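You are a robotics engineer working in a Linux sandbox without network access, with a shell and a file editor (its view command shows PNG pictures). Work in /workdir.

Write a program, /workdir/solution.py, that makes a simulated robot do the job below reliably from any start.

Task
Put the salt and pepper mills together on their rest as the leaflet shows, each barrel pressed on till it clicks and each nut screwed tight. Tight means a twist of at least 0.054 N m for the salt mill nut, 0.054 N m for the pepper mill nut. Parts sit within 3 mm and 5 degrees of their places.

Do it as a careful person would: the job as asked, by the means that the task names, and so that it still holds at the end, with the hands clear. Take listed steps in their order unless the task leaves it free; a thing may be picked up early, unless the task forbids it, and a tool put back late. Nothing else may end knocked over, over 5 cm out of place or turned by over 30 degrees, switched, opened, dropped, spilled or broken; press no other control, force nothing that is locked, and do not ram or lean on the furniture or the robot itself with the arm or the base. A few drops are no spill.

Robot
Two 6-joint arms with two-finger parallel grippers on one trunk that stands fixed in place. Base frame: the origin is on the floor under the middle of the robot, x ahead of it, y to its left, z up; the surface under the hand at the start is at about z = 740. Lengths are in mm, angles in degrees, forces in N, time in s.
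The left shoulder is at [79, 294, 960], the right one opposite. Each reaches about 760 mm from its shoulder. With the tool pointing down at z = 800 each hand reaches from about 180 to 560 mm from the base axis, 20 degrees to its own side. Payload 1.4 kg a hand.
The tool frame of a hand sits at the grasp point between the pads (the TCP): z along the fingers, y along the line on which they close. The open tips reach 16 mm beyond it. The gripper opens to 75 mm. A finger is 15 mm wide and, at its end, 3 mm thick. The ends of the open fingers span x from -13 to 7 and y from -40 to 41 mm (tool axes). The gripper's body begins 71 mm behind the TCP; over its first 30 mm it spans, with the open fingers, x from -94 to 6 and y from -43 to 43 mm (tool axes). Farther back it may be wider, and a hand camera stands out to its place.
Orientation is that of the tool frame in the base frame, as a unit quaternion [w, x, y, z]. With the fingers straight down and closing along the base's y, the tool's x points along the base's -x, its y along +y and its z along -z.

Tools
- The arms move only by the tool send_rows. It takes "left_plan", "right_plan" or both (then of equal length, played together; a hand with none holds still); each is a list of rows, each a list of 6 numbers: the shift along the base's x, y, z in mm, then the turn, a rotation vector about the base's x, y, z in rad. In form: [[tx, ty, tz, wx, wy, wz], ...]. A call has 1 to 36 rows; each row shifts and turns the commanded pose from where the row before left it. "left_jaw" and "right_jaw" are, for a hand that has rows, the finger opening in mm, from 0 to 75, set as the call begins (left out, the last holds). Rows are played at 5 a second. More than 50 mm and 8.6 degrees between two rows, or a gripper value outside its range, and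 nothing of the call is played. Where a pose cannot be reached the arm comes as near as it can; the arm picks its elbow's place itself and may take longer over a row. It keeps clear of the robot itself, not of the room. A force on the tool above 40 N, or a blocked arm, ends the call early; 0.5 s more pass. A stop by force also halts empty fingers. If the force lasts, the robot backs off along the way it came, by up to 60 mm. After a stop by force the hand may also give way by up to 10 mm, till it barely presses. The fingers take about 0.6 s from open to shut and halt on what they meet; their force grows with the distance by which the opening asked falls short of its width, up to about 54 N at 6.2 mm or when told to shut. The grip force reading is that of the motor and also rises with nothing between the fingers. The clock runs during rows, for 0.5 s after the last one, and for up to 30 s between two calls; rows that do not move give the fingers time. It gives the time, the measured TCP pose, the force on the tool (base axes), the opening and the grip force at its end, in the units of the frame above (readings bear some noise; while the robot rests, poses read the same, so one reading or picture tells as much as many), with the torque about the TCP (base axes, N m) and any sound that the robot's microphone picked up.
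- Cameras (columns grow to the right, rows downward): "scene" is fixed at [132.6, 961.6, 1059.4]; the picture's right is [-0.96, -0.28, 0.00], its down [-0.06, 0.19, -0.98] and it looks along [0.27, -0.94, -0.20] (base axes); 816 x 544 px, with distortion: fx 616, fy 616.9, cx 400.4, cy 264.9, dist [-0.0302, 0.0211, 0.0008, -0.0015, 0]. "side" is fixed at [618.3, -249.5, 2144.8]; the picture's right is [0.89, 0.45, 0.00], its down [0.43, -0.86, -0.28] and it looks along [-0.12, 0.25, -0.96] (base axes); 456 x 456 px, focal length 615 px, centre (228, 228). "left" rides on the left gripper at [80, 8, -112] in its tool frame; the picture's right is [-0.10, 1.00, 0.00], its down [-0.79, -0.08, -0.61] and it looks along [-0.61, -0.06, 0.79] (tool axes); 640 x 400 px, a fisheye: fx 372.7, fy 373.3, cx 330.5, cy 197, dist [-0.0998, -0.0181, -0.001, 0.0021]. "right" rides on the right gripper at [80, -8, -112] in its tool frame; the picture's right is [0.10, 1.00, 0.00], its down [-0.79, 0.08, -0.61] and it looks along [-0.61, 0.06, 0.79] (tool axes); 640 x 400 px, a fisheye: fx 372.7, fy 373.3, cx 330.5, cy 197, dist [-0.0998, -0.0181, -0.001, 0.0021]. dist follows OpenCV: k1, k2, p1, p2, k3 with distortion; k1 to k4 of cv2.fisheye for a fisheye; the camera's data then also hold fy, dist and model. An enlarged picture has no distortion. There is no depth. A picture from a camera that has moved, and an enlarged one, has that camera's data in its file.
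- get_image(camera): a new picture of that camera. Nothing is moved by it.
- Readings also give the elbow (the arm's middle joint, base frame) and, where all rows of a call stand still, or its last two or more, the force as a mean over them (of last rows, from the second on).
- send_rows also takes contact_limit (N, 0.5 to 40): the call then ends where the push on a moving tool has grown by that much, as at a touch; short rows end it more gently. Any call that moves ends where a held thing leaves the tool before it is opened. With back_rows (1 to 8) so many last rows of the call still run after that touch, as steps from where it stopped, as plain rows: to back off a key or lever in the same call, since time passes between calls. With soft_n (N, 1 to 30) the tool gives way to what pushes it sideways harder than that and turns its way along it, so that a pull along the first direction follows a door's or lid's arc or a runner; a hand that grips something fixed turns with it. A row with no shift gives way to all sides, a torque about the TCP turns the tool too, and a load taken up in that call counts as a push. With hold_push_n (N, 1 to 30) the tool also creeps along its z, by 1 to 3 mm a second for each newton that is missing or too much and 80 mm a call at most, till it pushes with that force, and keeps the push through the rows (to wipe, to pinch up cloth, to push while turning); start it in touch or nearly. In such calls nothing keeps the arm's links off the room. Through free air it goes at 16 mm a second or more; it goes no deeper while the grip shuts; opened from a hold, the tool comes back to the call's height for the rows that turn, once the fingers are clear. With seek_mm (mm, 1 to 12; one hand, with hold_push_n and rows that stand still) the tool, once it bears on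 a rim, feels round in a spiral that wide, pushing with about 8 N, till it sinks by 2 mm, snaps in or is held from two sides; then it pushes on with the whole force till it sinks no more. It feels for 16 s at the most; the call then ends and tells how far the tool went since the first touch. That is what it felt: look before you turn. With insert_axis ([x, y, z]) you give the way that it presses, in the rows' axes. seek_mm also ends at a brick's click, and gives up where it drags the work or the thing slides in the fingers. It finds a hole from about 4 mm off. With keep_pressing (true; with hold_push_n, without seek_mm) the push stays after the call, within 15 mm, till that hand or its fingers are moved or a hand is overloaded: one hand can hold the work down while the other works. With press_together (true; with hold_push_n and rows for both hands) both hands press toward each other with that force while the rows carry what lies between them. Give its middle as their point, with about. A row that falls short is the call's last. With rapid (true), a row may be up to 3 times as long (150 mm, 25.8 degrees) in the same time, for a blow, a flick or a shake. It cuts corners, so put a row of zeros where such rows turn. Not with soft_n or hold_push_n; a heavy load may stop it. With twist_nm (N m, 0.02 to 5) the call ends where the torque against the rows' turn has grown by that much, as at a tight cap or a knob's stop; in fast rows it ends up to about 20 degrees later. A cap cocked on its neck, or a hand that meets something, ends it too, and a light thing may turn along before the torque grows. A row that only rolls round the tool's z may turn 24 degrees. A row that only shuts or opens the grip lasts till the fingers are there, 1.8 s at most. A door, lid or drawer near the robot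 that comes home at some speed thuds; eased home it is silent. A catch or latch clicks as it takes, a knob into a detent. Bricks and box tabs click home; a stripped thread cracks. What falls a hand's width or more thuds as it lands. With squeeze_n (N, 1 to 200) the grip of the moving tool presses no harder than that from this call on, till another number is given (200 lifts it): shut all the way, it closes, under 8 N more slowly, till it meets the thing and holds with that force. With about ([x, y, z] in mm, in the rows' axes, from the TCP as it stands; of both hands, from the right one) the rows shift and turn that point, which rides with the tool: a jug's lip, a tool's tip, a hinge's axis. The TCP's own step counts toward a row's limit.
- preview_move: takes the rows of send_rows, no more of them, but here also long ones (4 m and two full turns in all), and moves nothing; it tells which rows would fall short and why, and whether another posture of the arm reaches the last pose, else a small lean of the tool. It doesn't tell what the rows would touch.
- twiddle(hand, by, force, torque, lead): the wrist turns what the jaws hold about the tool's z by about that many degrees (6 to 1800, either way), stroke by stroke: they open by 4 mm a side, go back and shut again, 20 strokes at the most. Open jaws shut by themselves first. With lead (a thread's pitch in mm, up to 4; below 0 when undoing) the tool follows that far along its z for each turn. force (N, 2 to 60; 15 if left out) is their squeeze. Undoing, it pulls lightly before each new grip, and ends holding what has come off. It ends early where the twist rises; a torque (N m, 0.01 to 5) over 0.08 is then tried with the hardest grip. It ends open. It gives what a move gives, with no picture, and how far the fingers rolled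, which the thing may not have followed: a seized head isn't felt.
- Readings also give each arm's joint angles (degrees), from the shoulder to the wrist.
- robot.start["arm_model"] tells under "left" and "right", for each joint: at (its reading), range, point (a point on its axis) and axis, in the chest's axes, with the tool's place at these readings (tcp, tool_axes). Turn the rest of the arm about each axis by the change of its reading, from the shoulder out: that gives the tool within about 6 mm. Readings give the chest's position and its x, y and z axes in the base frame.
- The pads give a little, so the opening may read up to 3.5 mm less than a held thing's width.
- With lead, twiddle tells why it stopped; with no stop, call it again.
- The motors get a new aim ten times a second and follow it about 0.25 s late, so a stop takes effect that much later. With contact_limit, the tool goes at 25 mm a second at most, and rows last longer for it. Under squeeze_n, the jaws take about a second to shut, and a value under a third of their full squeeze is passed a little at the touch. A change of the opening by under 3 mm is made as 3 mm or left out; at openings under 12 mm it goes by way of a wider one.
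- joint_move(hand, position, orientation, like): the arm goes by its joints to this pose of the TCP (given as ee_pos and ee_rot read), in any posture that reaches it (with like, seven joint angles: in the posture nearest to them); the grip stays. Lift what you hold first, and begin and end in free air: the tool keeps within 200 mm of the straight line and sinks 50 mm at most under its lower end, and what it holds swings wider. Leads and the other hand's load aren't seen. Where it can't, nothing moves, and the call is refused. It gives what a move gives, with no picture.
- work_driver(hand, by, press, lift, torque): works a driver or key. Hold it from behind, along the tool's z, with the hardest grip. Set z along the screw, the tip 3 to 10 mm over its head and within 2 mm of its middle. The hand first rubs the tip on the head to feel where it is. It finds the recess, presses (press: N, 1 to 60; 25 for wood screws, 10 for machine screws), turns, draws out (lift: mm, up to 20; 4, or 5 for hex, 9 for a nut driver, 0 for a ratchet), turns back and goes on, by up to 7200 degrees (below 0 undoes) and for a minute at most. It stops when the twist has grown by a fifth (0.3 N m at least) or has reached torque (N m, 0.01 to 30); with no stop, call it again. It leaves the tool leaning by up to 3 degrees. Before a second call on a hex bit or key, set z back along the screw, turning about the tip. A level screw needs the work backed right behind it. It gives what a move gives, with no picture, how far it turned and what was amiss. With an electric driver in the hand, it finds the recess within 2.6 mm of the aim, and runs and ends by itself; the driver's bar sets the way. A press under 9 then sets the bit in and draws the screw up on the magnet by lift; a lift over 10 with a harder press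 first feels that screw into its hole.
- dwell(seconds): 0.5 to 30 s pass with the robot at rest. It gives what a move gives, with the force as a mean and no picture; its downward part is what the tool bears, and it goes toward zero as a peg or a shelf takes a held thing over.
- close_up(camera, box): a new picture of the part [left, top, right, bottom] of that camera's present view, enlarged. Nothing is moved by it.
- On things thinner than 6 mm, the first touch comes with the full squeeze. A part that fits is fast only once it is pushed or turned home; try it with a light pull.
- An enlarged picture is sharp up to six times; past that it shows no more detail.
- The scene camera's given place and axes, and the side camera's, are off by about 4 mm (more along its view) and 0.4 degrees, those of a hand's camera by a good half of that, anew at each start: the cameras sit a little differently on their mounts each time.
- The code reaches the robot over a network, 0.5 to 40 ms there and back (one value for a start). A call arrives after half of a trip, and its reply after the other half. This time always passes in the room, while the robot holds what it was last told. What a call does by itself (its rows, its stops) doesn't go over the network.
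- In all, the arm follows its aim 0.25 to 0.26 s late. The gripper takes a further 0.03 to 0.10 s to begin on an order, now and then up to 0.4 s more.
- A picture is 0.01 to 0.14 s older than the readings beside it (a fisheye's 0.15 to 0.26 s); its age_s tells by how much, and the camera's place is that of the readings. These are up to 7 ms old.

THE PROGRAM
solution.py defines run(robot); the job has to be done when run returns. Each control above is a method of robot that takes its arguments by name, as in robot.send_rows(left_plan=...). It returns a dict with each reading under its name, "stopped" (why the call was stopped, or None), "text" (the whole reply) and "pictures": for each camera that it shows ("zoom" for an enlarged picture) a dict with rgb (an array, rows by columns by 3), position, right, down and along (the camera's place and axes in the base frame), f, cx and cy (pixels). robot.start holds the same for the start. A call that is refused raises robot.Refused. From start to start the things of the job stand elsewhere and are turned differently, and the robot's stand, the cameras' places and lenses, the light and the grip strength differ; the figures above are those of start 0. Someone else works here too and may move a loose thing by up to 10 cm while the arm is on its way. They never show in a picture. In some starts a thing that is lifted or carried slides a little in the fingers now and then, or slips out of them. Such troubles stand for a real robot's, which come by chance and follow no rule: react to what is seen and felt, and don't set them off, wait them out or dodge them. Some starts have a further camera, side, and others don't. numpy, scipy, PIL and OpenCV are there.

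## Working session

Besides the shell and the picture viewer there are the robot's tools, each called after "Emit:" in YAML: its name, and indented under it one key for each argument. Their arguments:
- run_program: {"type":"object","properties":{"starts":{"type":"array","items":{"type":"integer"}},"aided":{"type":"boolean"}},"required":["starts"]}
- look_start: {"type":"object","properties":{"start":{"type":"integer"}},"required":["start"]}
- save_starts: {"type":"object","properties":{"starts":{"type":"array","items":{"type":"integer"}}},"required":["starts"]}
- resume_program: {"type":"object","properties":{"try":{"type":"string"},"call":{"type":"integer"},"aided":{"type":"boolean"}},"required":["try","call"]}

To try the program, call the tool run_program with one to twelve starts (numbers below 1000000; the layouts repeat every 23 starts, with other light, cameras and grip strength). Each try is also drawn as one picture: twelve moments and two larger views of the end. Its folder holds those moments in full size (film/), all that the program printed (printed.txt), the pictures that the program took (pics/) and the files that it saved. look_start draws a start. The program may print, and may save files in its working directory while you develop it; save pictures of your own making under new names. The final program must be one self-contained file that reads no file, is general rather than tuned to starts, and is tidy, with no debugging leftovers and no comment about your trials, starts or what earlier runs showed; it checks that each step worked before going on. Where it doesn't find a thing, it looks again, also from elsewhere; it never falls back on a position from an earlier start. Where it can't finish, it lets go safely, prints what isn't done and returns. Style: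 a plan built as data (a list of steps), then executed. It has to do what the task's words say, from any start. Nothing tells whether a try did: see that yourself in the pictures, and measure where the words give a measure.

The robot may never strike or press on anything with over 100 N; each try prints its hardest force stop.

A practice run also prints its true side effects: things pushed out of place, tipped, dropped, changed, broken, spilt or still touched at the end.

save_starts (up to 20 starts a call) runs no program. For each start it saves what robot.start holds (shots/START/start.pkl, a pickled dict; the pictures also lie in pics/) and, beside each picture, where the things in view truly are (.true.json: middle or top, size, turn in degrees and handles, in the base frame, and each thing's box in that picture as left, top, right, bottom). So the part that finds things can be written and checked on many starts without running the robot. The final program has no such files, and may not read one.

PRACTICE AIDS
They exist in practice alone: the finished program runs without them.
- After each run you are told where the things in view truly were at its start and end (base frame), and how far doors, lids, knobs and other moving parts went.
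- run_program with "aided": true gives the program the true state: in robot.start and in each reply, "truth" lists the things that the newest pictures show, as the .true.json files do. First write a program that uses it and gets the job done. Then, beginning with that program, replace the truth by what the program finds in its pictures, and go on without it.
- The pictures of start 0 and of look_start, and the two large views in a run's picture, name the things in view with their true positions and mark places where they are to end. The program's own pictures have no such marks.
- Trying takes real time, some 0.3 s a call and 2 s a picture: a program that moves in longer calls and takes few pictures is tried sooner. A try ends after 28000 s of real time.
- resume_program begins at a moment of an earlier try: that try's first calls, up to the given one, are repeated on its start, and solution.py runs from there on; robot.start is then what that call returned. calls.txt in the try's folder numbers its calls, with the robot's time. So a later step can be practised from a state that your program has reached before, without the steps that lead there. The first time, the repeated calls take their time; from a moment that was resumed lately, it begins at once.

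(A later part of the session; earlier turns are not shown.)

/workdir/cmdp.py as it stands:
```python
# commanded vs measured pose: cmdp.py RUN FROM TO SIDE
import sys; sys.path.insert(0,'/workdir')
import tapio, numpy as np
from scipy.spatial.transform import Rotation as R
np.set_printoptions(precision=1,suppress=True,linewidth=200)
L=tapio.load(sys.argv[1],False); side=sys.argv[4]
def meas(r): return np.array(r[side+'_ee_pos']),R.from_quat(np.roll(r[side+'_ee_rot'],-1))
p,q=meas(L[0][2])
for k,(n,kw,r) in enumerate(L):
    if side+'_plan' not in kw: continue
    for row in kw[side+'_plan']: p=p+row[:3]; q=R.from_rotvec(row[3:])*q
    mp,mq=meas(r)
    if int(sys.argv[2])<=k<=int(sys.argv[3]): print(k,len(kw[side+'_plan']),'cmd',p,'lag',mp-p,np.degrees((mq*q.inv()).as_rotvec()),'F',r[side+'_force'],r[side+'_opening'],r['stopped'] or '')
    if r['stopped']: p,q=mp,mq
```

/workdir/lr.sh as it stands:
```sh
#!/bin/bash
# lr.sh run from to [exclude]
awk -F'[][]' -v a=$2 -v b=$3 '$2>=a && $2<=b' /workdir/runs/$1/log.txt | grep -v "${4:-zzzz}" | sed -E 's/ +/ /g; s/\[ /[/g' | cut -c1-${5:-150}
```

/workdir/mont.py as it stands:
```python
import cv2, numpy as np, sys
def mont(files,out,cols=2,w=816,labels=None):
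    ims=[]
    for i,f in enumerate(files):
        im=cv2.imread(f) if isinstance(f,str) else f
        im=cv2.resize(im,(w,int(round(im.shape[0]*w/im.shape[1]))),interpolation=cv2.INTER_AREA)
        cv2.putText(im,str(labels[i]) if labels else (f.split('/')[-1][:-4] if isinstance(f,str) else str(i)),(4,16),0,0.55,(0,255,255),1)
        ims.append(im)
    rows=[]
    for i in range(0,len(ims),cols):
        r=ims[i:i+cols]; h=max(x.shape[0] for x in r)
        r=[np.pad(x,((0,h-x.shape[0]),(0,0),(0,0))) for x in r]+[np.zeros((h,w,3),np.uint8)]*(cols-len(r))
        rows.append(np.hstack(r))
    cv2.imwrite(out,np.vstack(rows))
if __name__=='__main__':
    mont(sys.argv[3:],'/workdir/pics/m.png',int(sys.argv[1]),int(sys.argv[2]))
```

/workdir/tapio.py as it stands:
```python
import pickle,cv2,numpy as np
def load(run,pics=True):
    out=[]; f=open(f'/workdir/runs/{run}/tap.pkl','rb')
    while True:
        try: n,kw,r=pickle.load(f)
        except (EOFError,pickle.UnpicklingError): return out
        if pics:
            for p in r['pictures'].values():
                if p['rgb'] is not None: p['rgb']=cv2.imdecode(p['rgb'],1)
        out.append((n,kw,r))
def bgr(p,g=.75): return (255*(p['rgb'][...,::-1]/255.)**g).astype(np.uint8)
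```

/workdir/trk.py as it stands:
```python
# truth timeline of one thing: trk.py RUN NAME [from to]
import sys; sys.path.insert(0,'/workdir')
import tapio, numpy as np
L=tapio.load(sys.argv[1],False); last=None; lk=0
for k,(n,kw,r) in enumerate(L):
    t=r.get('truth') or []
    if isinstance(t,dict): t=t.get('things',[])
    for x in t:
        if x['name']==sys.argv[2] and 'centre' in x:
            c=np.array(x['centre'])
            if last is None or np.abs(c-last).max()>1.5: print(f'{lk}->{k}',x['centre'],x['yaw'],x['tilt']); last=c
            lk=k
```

```bash
cd /workdir; grep -H "grip collar" runs/02[36]_start*/log.txt | sed -E 's/runs\/|\/log.txt//g; s/force.*pads on part//' | paste - - ; python3 mont.py 4 400 runs/026_start32/v/25{5,6,7,8}.jpg runs/026_start44/v/22{0,1,2,3}.jpg runs/026_start23/v/24{2,3,4,5}.jpg; python3 trk.py 026_start32 "guide collar" | awk -F'->' '$1>700 && $1<740' | head; ./lr.sh 026_start32 717 735 'key \|see rest' 160
```

```text
023_start1:[596] grip collar 22.6  [ 0.5  0.9 19.8]	023_start1:[644] grip collar 22.2  [-0.1 -0.8 18.7]
023_start10:[602] grip collar 22.4  [ 1.8  0.4 20. ]	023_start10:[658] grip collar 22.8  [-0.1  0.1 18.4]
023_start11:[710] grip collar 22.4  [-0.3  0.4 19. ]	023_start11:[763] grip collar 22.8  [ 0.5 -0.2 22.4]
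023_start12:[693] grip collar 22.8  [-0.1  0.3 19.1]	023_start12:[746] grip collar 22.8  [ 0.   0.6 19. ]
023_start16:[697] grip collar 22.8  [ 0.8  0.7 21.1]	023_start16:[769] grip collar 22.6  [-0.3  1.4 18.9]
023_start17:[620] grip collar 22.6  [ 0.4  0.4 18.2]	023_start17:[672] grip collar 22.9  [ 0.   1.  18.6]
023_start20:[689] grip collar 23.0  [-1.   0.4 21.3]	023_start20:[744] grip collar 22.2  [ 0.3  0.6 19.4]
023_start22:[624] grip collar 22.6  [ 0.3  0.7 18.8]	023_start22:[684] grip collar 23.0  [ 0.1 -1.  19.9]
026_start23:[636] grip collar 22.2  [ 0.3 -0.5 18.6]	026_start23:[697] grip collar 0.0  [ 0.3  1.9 22.6]
026_start23:[715] grip collar 22.8  [ 1.6  0.2 22. ]	026_start25:[646] grip collar 22.6  [ 0.3 -0.7 20.9]
026_start25:[704] grip collar 22.9  [ 0.9  1.1 21.7]	026_start27:[652] grip collar 39.8  [-2.6 -0.1 16.2]
026_start27:[717] grip collar 22.6  [-0.6  0.4 19. ]	026_start28:[714] grip collar 23.0  [ 0.3  0.8 19.1]
026_start28:[759] grip collar 22.7  [ 0.3  1.  17.9]	026_start28:[773] grip collar 22.7  [-1.2  0.4 20.3]
026_start30:[622] grip collar 22.9  [-0.3  0.3 22.1]	026_start30:[673] grip collar 22.9  [ 0.7 -1.3 20.9]
026_start31:[658] grip collar 23.0  [ 0.5  0.9 19. ]	026_start31:[728] grip collar 22.7  [-0.6 -1.5 17.9]
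026_start32:[661] grip collar 22.4  [ 0.5 -0.3 19.9]	026_start32:[717] grip collar 4.1  [-2.4  0.5 18.7]
026_start32:[735] grip collar 22.4  [-3.  -1.1 18.8]	026_start36:[639] grip collar 22.8  [ 2.2 -0.2 20.2]
026_start36:[695] grip collar 22.4  [ 1.3  0.2 21.2]	026_start41:[663] grip collar 22.4  [-1.   0.2 19.5]
026_start41:[717] grip collar 22.6  [-0.5  1.7 20.5]	026_start41:[735] grip collar 22.4  [-0.4  0.9 19.1]
026_start42:[726] grip collar 22.6  [-0.5  0.7 18.1]	026_start42:[788] grip collar 39.4  [-1.4 -0.2 17.9]
026_start44:[554] grip collar 22.3  [-0.2  0.4 19.5]	026_start44:[615] grip collar 0.0  [-0.4  0.  20.5]
026_start44:[632] grip collar 22.8  [-1.7  1.2 18.8]	
701->701 [429.0, 279.0, 749.0] -40.0 0
701->702 [515.0, 151.0, 860.0] -101.0 0
702->702 [429.0, 279.0, 749.0] -40.0 0
702->703 [515.0, 151.0, 860.0] -101.0 0
703->703 [429.0, 279.0, 749.0] -40.0 0
703->704 [515.0, 151.0, 860.0] -101.0 0
704->704 [429.0, 279.0, 749.0] -40.0 0
704->705 [515.0, 152.0, 860.0] -101.0 0
705->705 [429.0, 279.0, 749.0] -40.0 0
705->706 [515.0, 151.0, 859.0] -101.0 0
[717] grip collar 4.1 force [0. 0.3 -0.2] pads on part [-2.4 0.5 18.7]
[717] TROUBLE the collar is not between the fingers
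[722] v257 l see head 0.53 s3 n135 d[2.3 -0.1 -0.7 -0. 0.1] 
[723] v258 inspect collar 0.70 at [445.6 278.5] -> [('collar', 0.81, 10.1), ('collar', 0.44, 3.8)]
[723] v258 l see collar 0.82 s0 n258 d[0.1 -0. 0.5 -0. 0.1] 
[723] PLAN collar at [446.2 278.5 749.5] left pitch 36 bearing 320 pick 0.6 total 0.8
[725] v259 l see collar 0.76 s3 n226 d[0.4 1. 0.2 -0.1 -0.2] 
[727] v260 l see collar 0.71 s1 n247 d[-0.2 0.6 0.4 -0.2 -0.1] 
[735] grip collar 22.4 force [0.1 0. 0.2] pads on part [-3. -1.1 18.8]
```

View /workdir/pics/m.png

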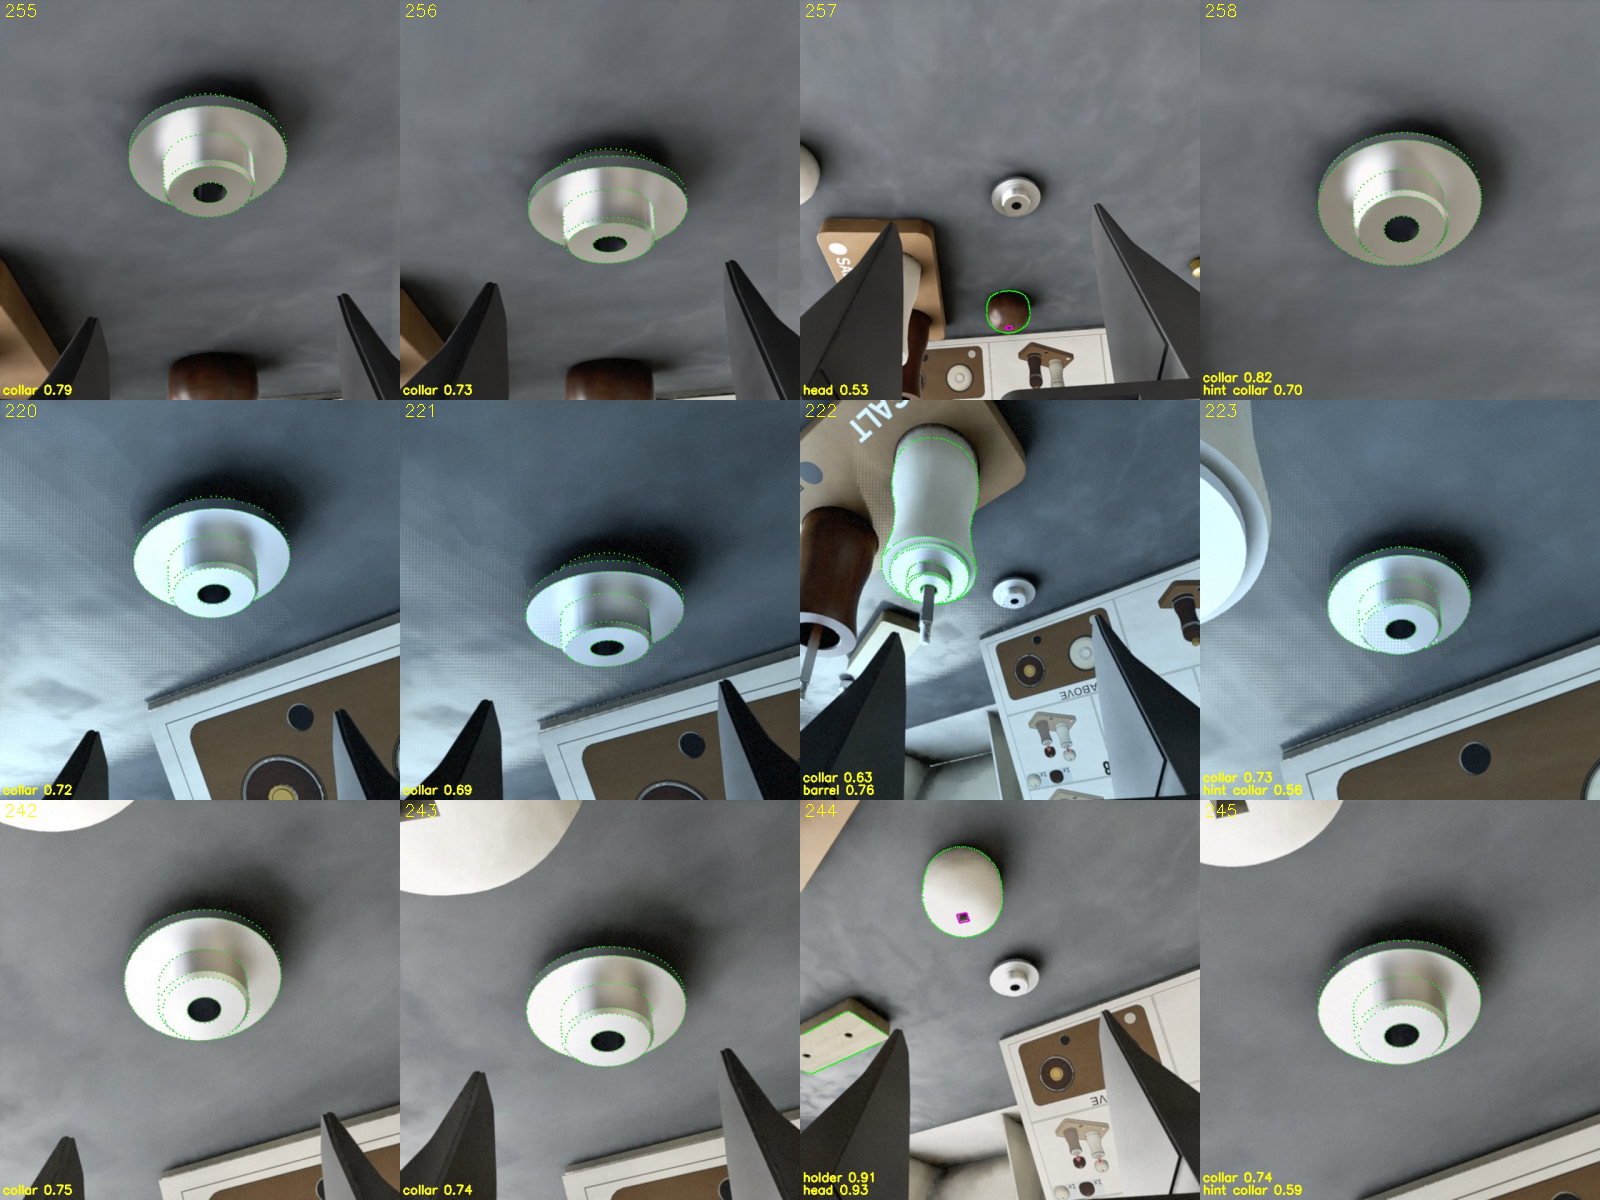

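```bash
cd /workdir; for a in "27 1482 1504 right" "32 1556 1578 left" "42 1370 1398 left"; do set -- $a; echo == $a; python3 cmdp.py 026_start$1 $2 $3 $4 | tail -11 | cut -c1-130; ./lr.sh 026_start$1 $(($2-25)) $3 'key \|see rest' 160; done
```

```text
== 27 1482 1504 right
1492 3 cmd [ 488.5 -122.2  911.4] lag [ 1.6 -7.2 11. ] [-0.3  0.2 -0. ] F [-1.0, -1.7, 1.3] 41.7 
1493 24 cmd [ 488.1 -128.8  938.2] lag [ 1.1 -3.3  9. ] [-0.4 -0.2 -0.5] F [-1.3, -0.5, 0.1] 41.7 
1496 10 cmd [ 487.2 -128.9  911.6] lag [ 2.1 -2.8  8.2] [-0.8  0.2 -0.3] F [0.7, -0.3, 0.2] 41.7 
1497 1 cmd [ 488.  -127.5  912.8] lag [ 1.5 -3.   5.8] [-1.   0.6 -0.1] F [-0.5, -0.1, -0.5] 41.7 
1498 1 cmd [ 488.1 -127.2  915.7] lag [ 1.8 -2.9  3.9] [-0.9  0.4  0. ] F [0.9, -0.8, 1.1] 41.7 
1499 1 cmd [ 487.9 -127.   915.7] lag [ 2.  -3.1  3.9] [-1.   0.3  0.1] F [1.8, 0.3, 1.2] 41.7 
1500 1 cmd [ 487.7 -126.9  915.5] lag [ 2.1 -2.9  4.3] [-0.6  0.4  0.1] F [-0.6, 0.1, 0.0] 41.7 
1501 1 cmd [ 487.8 -127.1  915.3] lag [ 1.9 -3.   4.6] [-0.5  0.3  0.1] F [1.2, 0.3, -0.5] 41.7 
1502 8 cmd [ 489.6 -130.1  920. ] lag [ 0.9 -1.8  9.2] [-0.3  0.1 -0.1] F [-3.8, -1.2, 0.3] 10.9 
1503 6 cmd [ 490.5 -131.9  929.2] lag [ 1.4 -1.2  8.1] [-0.2 -0.2  0.1] F [-1.1, -0.6, -0.2] 0.0 
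1504 3 cmd [ 491.8 -133.   937.4] lag [ 1.1 -0.8  8.4] [-0.4  0.   0.2] F [-4.2, -1.0, -0.4] 0.0 
[1457] turned sq 10 by 130 Mz 10 10 [0.4 -3.6 7.1] 
[1460] v536 l see head 0.65 s3 n109 d[0. -0. 0. -0.4 -0.4] 
[1460] v537 r see head 0.73 s5 n112 d[-0.2 -0.6 0.2 0.2 0.2] 
[1460] v538 l see nut 0.68 s0 n171 d[0. 0.1 -0.2 -0.3 -0. ] 
[1460] v539 r see nut 0.67 s1 n156 d[-0. 0.7 -0.4 0.4 -0.4] 
[1460] gap 1.33
[1468] turned sq 10 by 130 Mz 30 30 [0.3 -4. 3.3] 
[1471] v541 l see head 0.66 s8 n114 d[0.4 -0.4 -0. -0.1 -0.2] 
[1471] v542 r see head 0.75 s4 n117 d[0.1 -0.6 0.2 0.2 0.1] 
[1471] v543 l see nut 0.70 s2 n175 d[0.2 0.1 -0.1 -0.5 -0.2] 
[1471] v544 r see nut 0.67 s1 n159 d[0. 0.4 -0.4 0.6 -0.5] 
[1471] gap 1.07
[1480] turned sq 10 by 131 Mz -50 0 [0.2 -9.5 6.2] 
[1483] v546 l see head 0.22 s1 n112 d[-0.1 0.1 0. -0. -0.2] 
[1483] v547 r see head 0.46 s37 n113 d[-0.9 -0.2 -0.1 0.1 0.2] 
[1483] v548 l see nut 0.70 s18 n167 d[-0.4 -1. -0.3 -0.2 -0.5] 
[1483] v549 r see nut 0.63 s4 n150 d[-0.2 0.1 -0. 0.1 -0.5] 
[1483] gap 1.05
[1492] turned sq 10 by 130 Mz 40 70 [-0.5 -9.4 5.4] 
[1495] v551 l see head 0.18 s1 n114 d[-0.1 0.1 0. 0. -0.1] 
[1495] v552 r see head 0.23 s1 n110 d[0.1 0.1 -0.3 -0. -0. ] 
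[1495] v553 l see nut 0.69 s9 n171 d[-0.1 -1.2 -0.3 -0. -0.3] 
[1495] v554 r see nut 0.66 s12 n151 d[-0.4 0.1 -0.4 0.5 -0.3] 
[1495] gap 1.07
[1502] TROUBLE the nut is not between the fingers
== 32 1556 1578 left
1565 17 cmd [621.2 218.8 734.3] lag [-14.4 -79.3 179.8] [ 22.1  -1.5 -14.5] F [-0.2, -0.2, 0.5] 19.4 
1566 3 cmd [621.2 218.8 734.3] lag [-16.3 -79.2 177.1] [ 21.5  -1.1 -14.7] F [-0.5, -0.5, -0.4] 42.5 
1567 19 cmd [622.2 210.2 765.7] lag [-20.1 -79.  171.3] [ -0.2  21.8 -15.5] F [1.5, 0.1, -0.1] 42.5 
1570 9 cmd [621.2 210.6 738.7] lag [-20.7 -79.7 174.4] [ -0.4  21.7 -15.1] F [-0.7, 0.0, -0.3] 42.5 
1571 1 cmd [620.5 213.2 733.8] lag [-19.6 -79.8 175.9] [ -0.7  21.3 -14.7] F [2.2, -2.0, 0.7] 42.5 
1572 1 cmd [621.  215.4 733.7] lag [-19.9 -82.  175.6] [ -0.8  21.2 -14.8] F [0.1, -1.2, 0.7] 42.5 
1573 1 cmd [621.5 217.1 733.6] lag [-19.8 -84.1 173.8] [ -0.8  21.1 -15. ] F [-2.1, 0.5, -0.1] 42.5 
1574 1 cmd [622.  219.  733.5] lag [-20.1 -85.7 174.1] [ -0.9  21.1 -15.3] F [-1.3, -0.7, -0.8] 42.5 
1575 1 cmd [622.5 220.4 733.6] lag [-20.3 -86.7 173.7] [ -1.   21.5 -15.7] F [-3.7, -0.2, -0.5] 42.5 
1576 9 cmd [617.  211.2 733.6] lag [-20.3 -81.8 176.7] [ -0.5  21.3 -15.3] F [-3.6, 1.6, 1.6] 0.0 
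1578 6 cmd [611.2 206.7 736.8] lag [-14.9 -77.6 173.7] [  0.3  21.9 -15.3] F [-1.8, -0.4, 1.3] 0.0 
[1533] v543 r see head 0.68 s3 n123 d[0.1 -0.1 -0. 0.1 0. ] 
[1533] v544 l see head 0.67 s0 n118 d[-0.1 -0.5 -0.2 -0.1 0.1] 
[1533] v545 r see nut 0.64 s0 n170 d[-0.3 -0.3 0.1 0.1 0.3] 
[1533] v546 l see nut 0.64 s3 n172 d[0.7 0.5 -0.2 -0.3 -0.5] 
[1533] gap 0.45
[1542] turned sq 10 by 89 Mz 40 50 [-8.2 -0.9 -6.9] foot(613.0,136.0,767.0 y-37.0 t0) shaft(613.0,136.0,829.0 y126.0 t0) ring(614.0,136.0,780.0 y144.0 t0) sleev
[1545] v547 r see head 0.71 s1 n121 d[0.2 0.1 -0.1 0.1 -0.2] 
[1545] v548 l see head 0.64 s1 n120 d[-0.6 -0.7 0.2 -0. -0.1] 
[1545] v549 r see nut 0.66 s1 n162 d[-0.2 0.1 -0. 0.1 0.2] 
[1545] v550 l see nut 0.65 s2 n170 d[0.4 0.2 0.1 -0.4 -0.3] 
[1545] gap 0.49
[1554] turned sq 10 by 89 Mz 110 50 [-6.5 1.1 -6.7] foot(613.0,136.0,767.0 y-109.0 t0) shaft(613.0,136.0,829.0 y54.0 t0) ring(613.0,136.0,780.0 y73.0 t0) sleeve
[1557] v551 r see head 0.70 s1 n126 d[0.2 0.1 -0.1 0.1 -0.2] 
[1557] v552 l see head 0.67 s0 n121 d[0.3 0.1 -0.1 -0. 0.1] 
[1557] v553 r see nut 0.63 s0 n172 d[-0.2 -0.3 0. 0.1 0.2] 
[1557] v554 l see nut 0.66 s1 n174 d[-0.6 -0.2 0.4 0.4 -0.3] 
[1557] gap 0.41
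[1566] turned sq 10 by 89 Mz 50 30 [-6.1 -1.6 -5.8] foot(613.0,136.0,767.0 y-117.0 t0) shaft(613.0,137.0,829.0 y-34.0 t0) ring(613.0,136.0,780.0 y65.0 t0) sleev
[1569] v555 r see head 0.68 s5 n124 d[0.3 0.8 -0.2 -0.2 0. ] 
[1569] v556 l see head 0.66 s1 n122 d[-0.3 0.2 0.2 -0.1 0. ] 
[1569] v557 r see nut 0.64 s1 n168 d[0.2 0.6 -0. -0.4 0.1] 
[1569] v558 l see nut 0.70 s1 n172 d[0.1 0.2 -0. -0.3 -0.4] 
[1569] gap 0.59
[1576] TROUBLE the nut is not between the fingers
[1578] !! send_rows None left hand out of reach, approached as far as the arm can: row 3 (row 3: the arm would meet the other arm; short by 3.0 mm and 0.0 degre
== 42 1370 1398 left
1385 1 cmd [543.7 191.3 916.3] lag [0.9 3.5 0.2] [1.  0.9 1.1] F [2.5, -1.0, -0.7] 41.9 
1386 1 cmd [543.8 190.8 919. ] lag [1.2 3.3 0.2] [1.  0.9 1.2] F [4.1, -0.7, 0.1] 41.9 
1387 1 cmd [543.9 190.9 921. ] lag [0.8 3.1 0.5] [1.  0.7 1.2] F [0.8, -0.6, 0.0] 41.9 
1388 1 cmd [543.7 191.2 919.3] lag [1.3 2.5 2.3] [1.  0.5 1.2] F [3.8, -0.7, 0.9] 41.9 
1389 8 cmd [545.1 193.8 921.5] lag [1.  3.  6.5] [ 0.8 -0.   0.8] F [-4.4, 1.1, -1.6] 1.2 
1391 6 cmd [546.1 195.8 928.3] lag [-0.2  0.8  4.7] [0.3 0.1 0.4] F [-1.7, 0.7, 0.0] 0.3 
1392 3 cmd [546.1 196.7 933. ] lag [0.  1.  4.4] [0.5 0.1 0.5] F [-0.3, 0.5, -0.8] 0.3 
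1393 3 cmd [546.1 196.7 933. ] lag [0.1 1.  5.9] [ 0.4 -0.1  0.5] F [0.4, 0.2, 0.1] 30.4 
1395 25 cmd [256.2 360.6 991.5] lag [12.8  0.1 33.6] [ 2.3 -1.   1.7] F [1.4, 0.5, 1.3] 30.4 
1397 4 cmd [256.7 360.3 991.6] lag [12.8  0.5 33.6] [ 2.2 -1.   2. ] F [0.0, 0.5, 0.5] 30.4 
1398 8 cmd [243.  360.7 958. ] lag [12.1  0.5 33.2] [ 2.4 -0.5  1.8] F [1.4, 0.1, 0.0] 30.4 
[1351] turned sq 10 by 109 Mz 30 -10 [-1.4 -0.4 1.7] 
[1354] v439 r see head 0.65 s16 n120 d[0.4 -0.6 0.3 0.1 -0.5] 
[1354] v440 l see head 0.80 s2 n122 d[-0.1 -0.4 0. -0.2 0.4] 
[1354] v441 r see nut 0.70 s12 n168 d[0.8 0.7 -0.5 0. 0.1] 
[1354] v442 l see nut 0.65 s3 n158 d[-0.1 0. -0.2 0.2 -0.1] 
[1354] gap 0.92
[1359] turned sq 10 by 109 Mz 30 20 [-1. -0.1 3.7] 
[1362] v443 r see head 0.34 s11 n122 d[0.7 1.8 -0.9 0.2 0.1] 
[1362] v444 l see head 0.78 s2 n113 d[0.4 -0. 0. -0.2 0.3] 
[1362] v445 r see nut 0.70 s18 n174 d[1. 1. -0.3 -0.1 0.3] 
[1362] v446 l see nut 0.63 s12 n163 d[-0.3 0.2 -0.6 0.2 0.2] 
[1362] gap 0.85
[1371] turned sq 10 by 109 Mz 20 0 [-1.7 0.5 2.4] 
[1374] v447 r see head 0.60 s21 n118 d[0.3 -0.4 0.5 0.1 -0.3] 
[1374] v448 l see head 0.82 s4 n123 d[0.2 0.9 0.1 -0. 0.5] 
[1374] v449 r see nut 0.68 s0 n176 d[0.4 1.3 -0.5 -0.1 -0.1] 
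[1374] v450 l see nut 0.60 s15 n153 d[-0.1 0.2 -0.8 0.2 -0.1] 
[1374] gap 0.66
[1379] turned sq 10 by 109 Mz 0 0 [-1.3 -0.3 2.7] 
[1382] v451 r see head 0.64 s17 n115 d[0.3 -0.6 0.4 0. -0.4] 
[1382] v452 l see head 0.80 s3 n125 d[0.4 0.3 0. -0.1 0.4] 
[1382] v453 r see nut 0.64 s1 n173 d[0.4 1.1 -0.5 0. 0. ] 
[1382] v454 l see nut 0.59 s8 n159 d[-0. 0.2 -0.7 0.2 0. ] 
[1382] gap 0.45
[1389] TROUBLE the nut is not between the fingers
[1395] !! send_rows None left hand out of reach, approached as far as the arm can: row 20 (row 20: joint 4 at its end (1 is at the shoulder); short by 10.0 mm a
[1396] TROUBLE a pose was out of the reach of the left arm
[1398] STROKE hold right pitch 46 turn pitch 42 angle 110 merit 7
```

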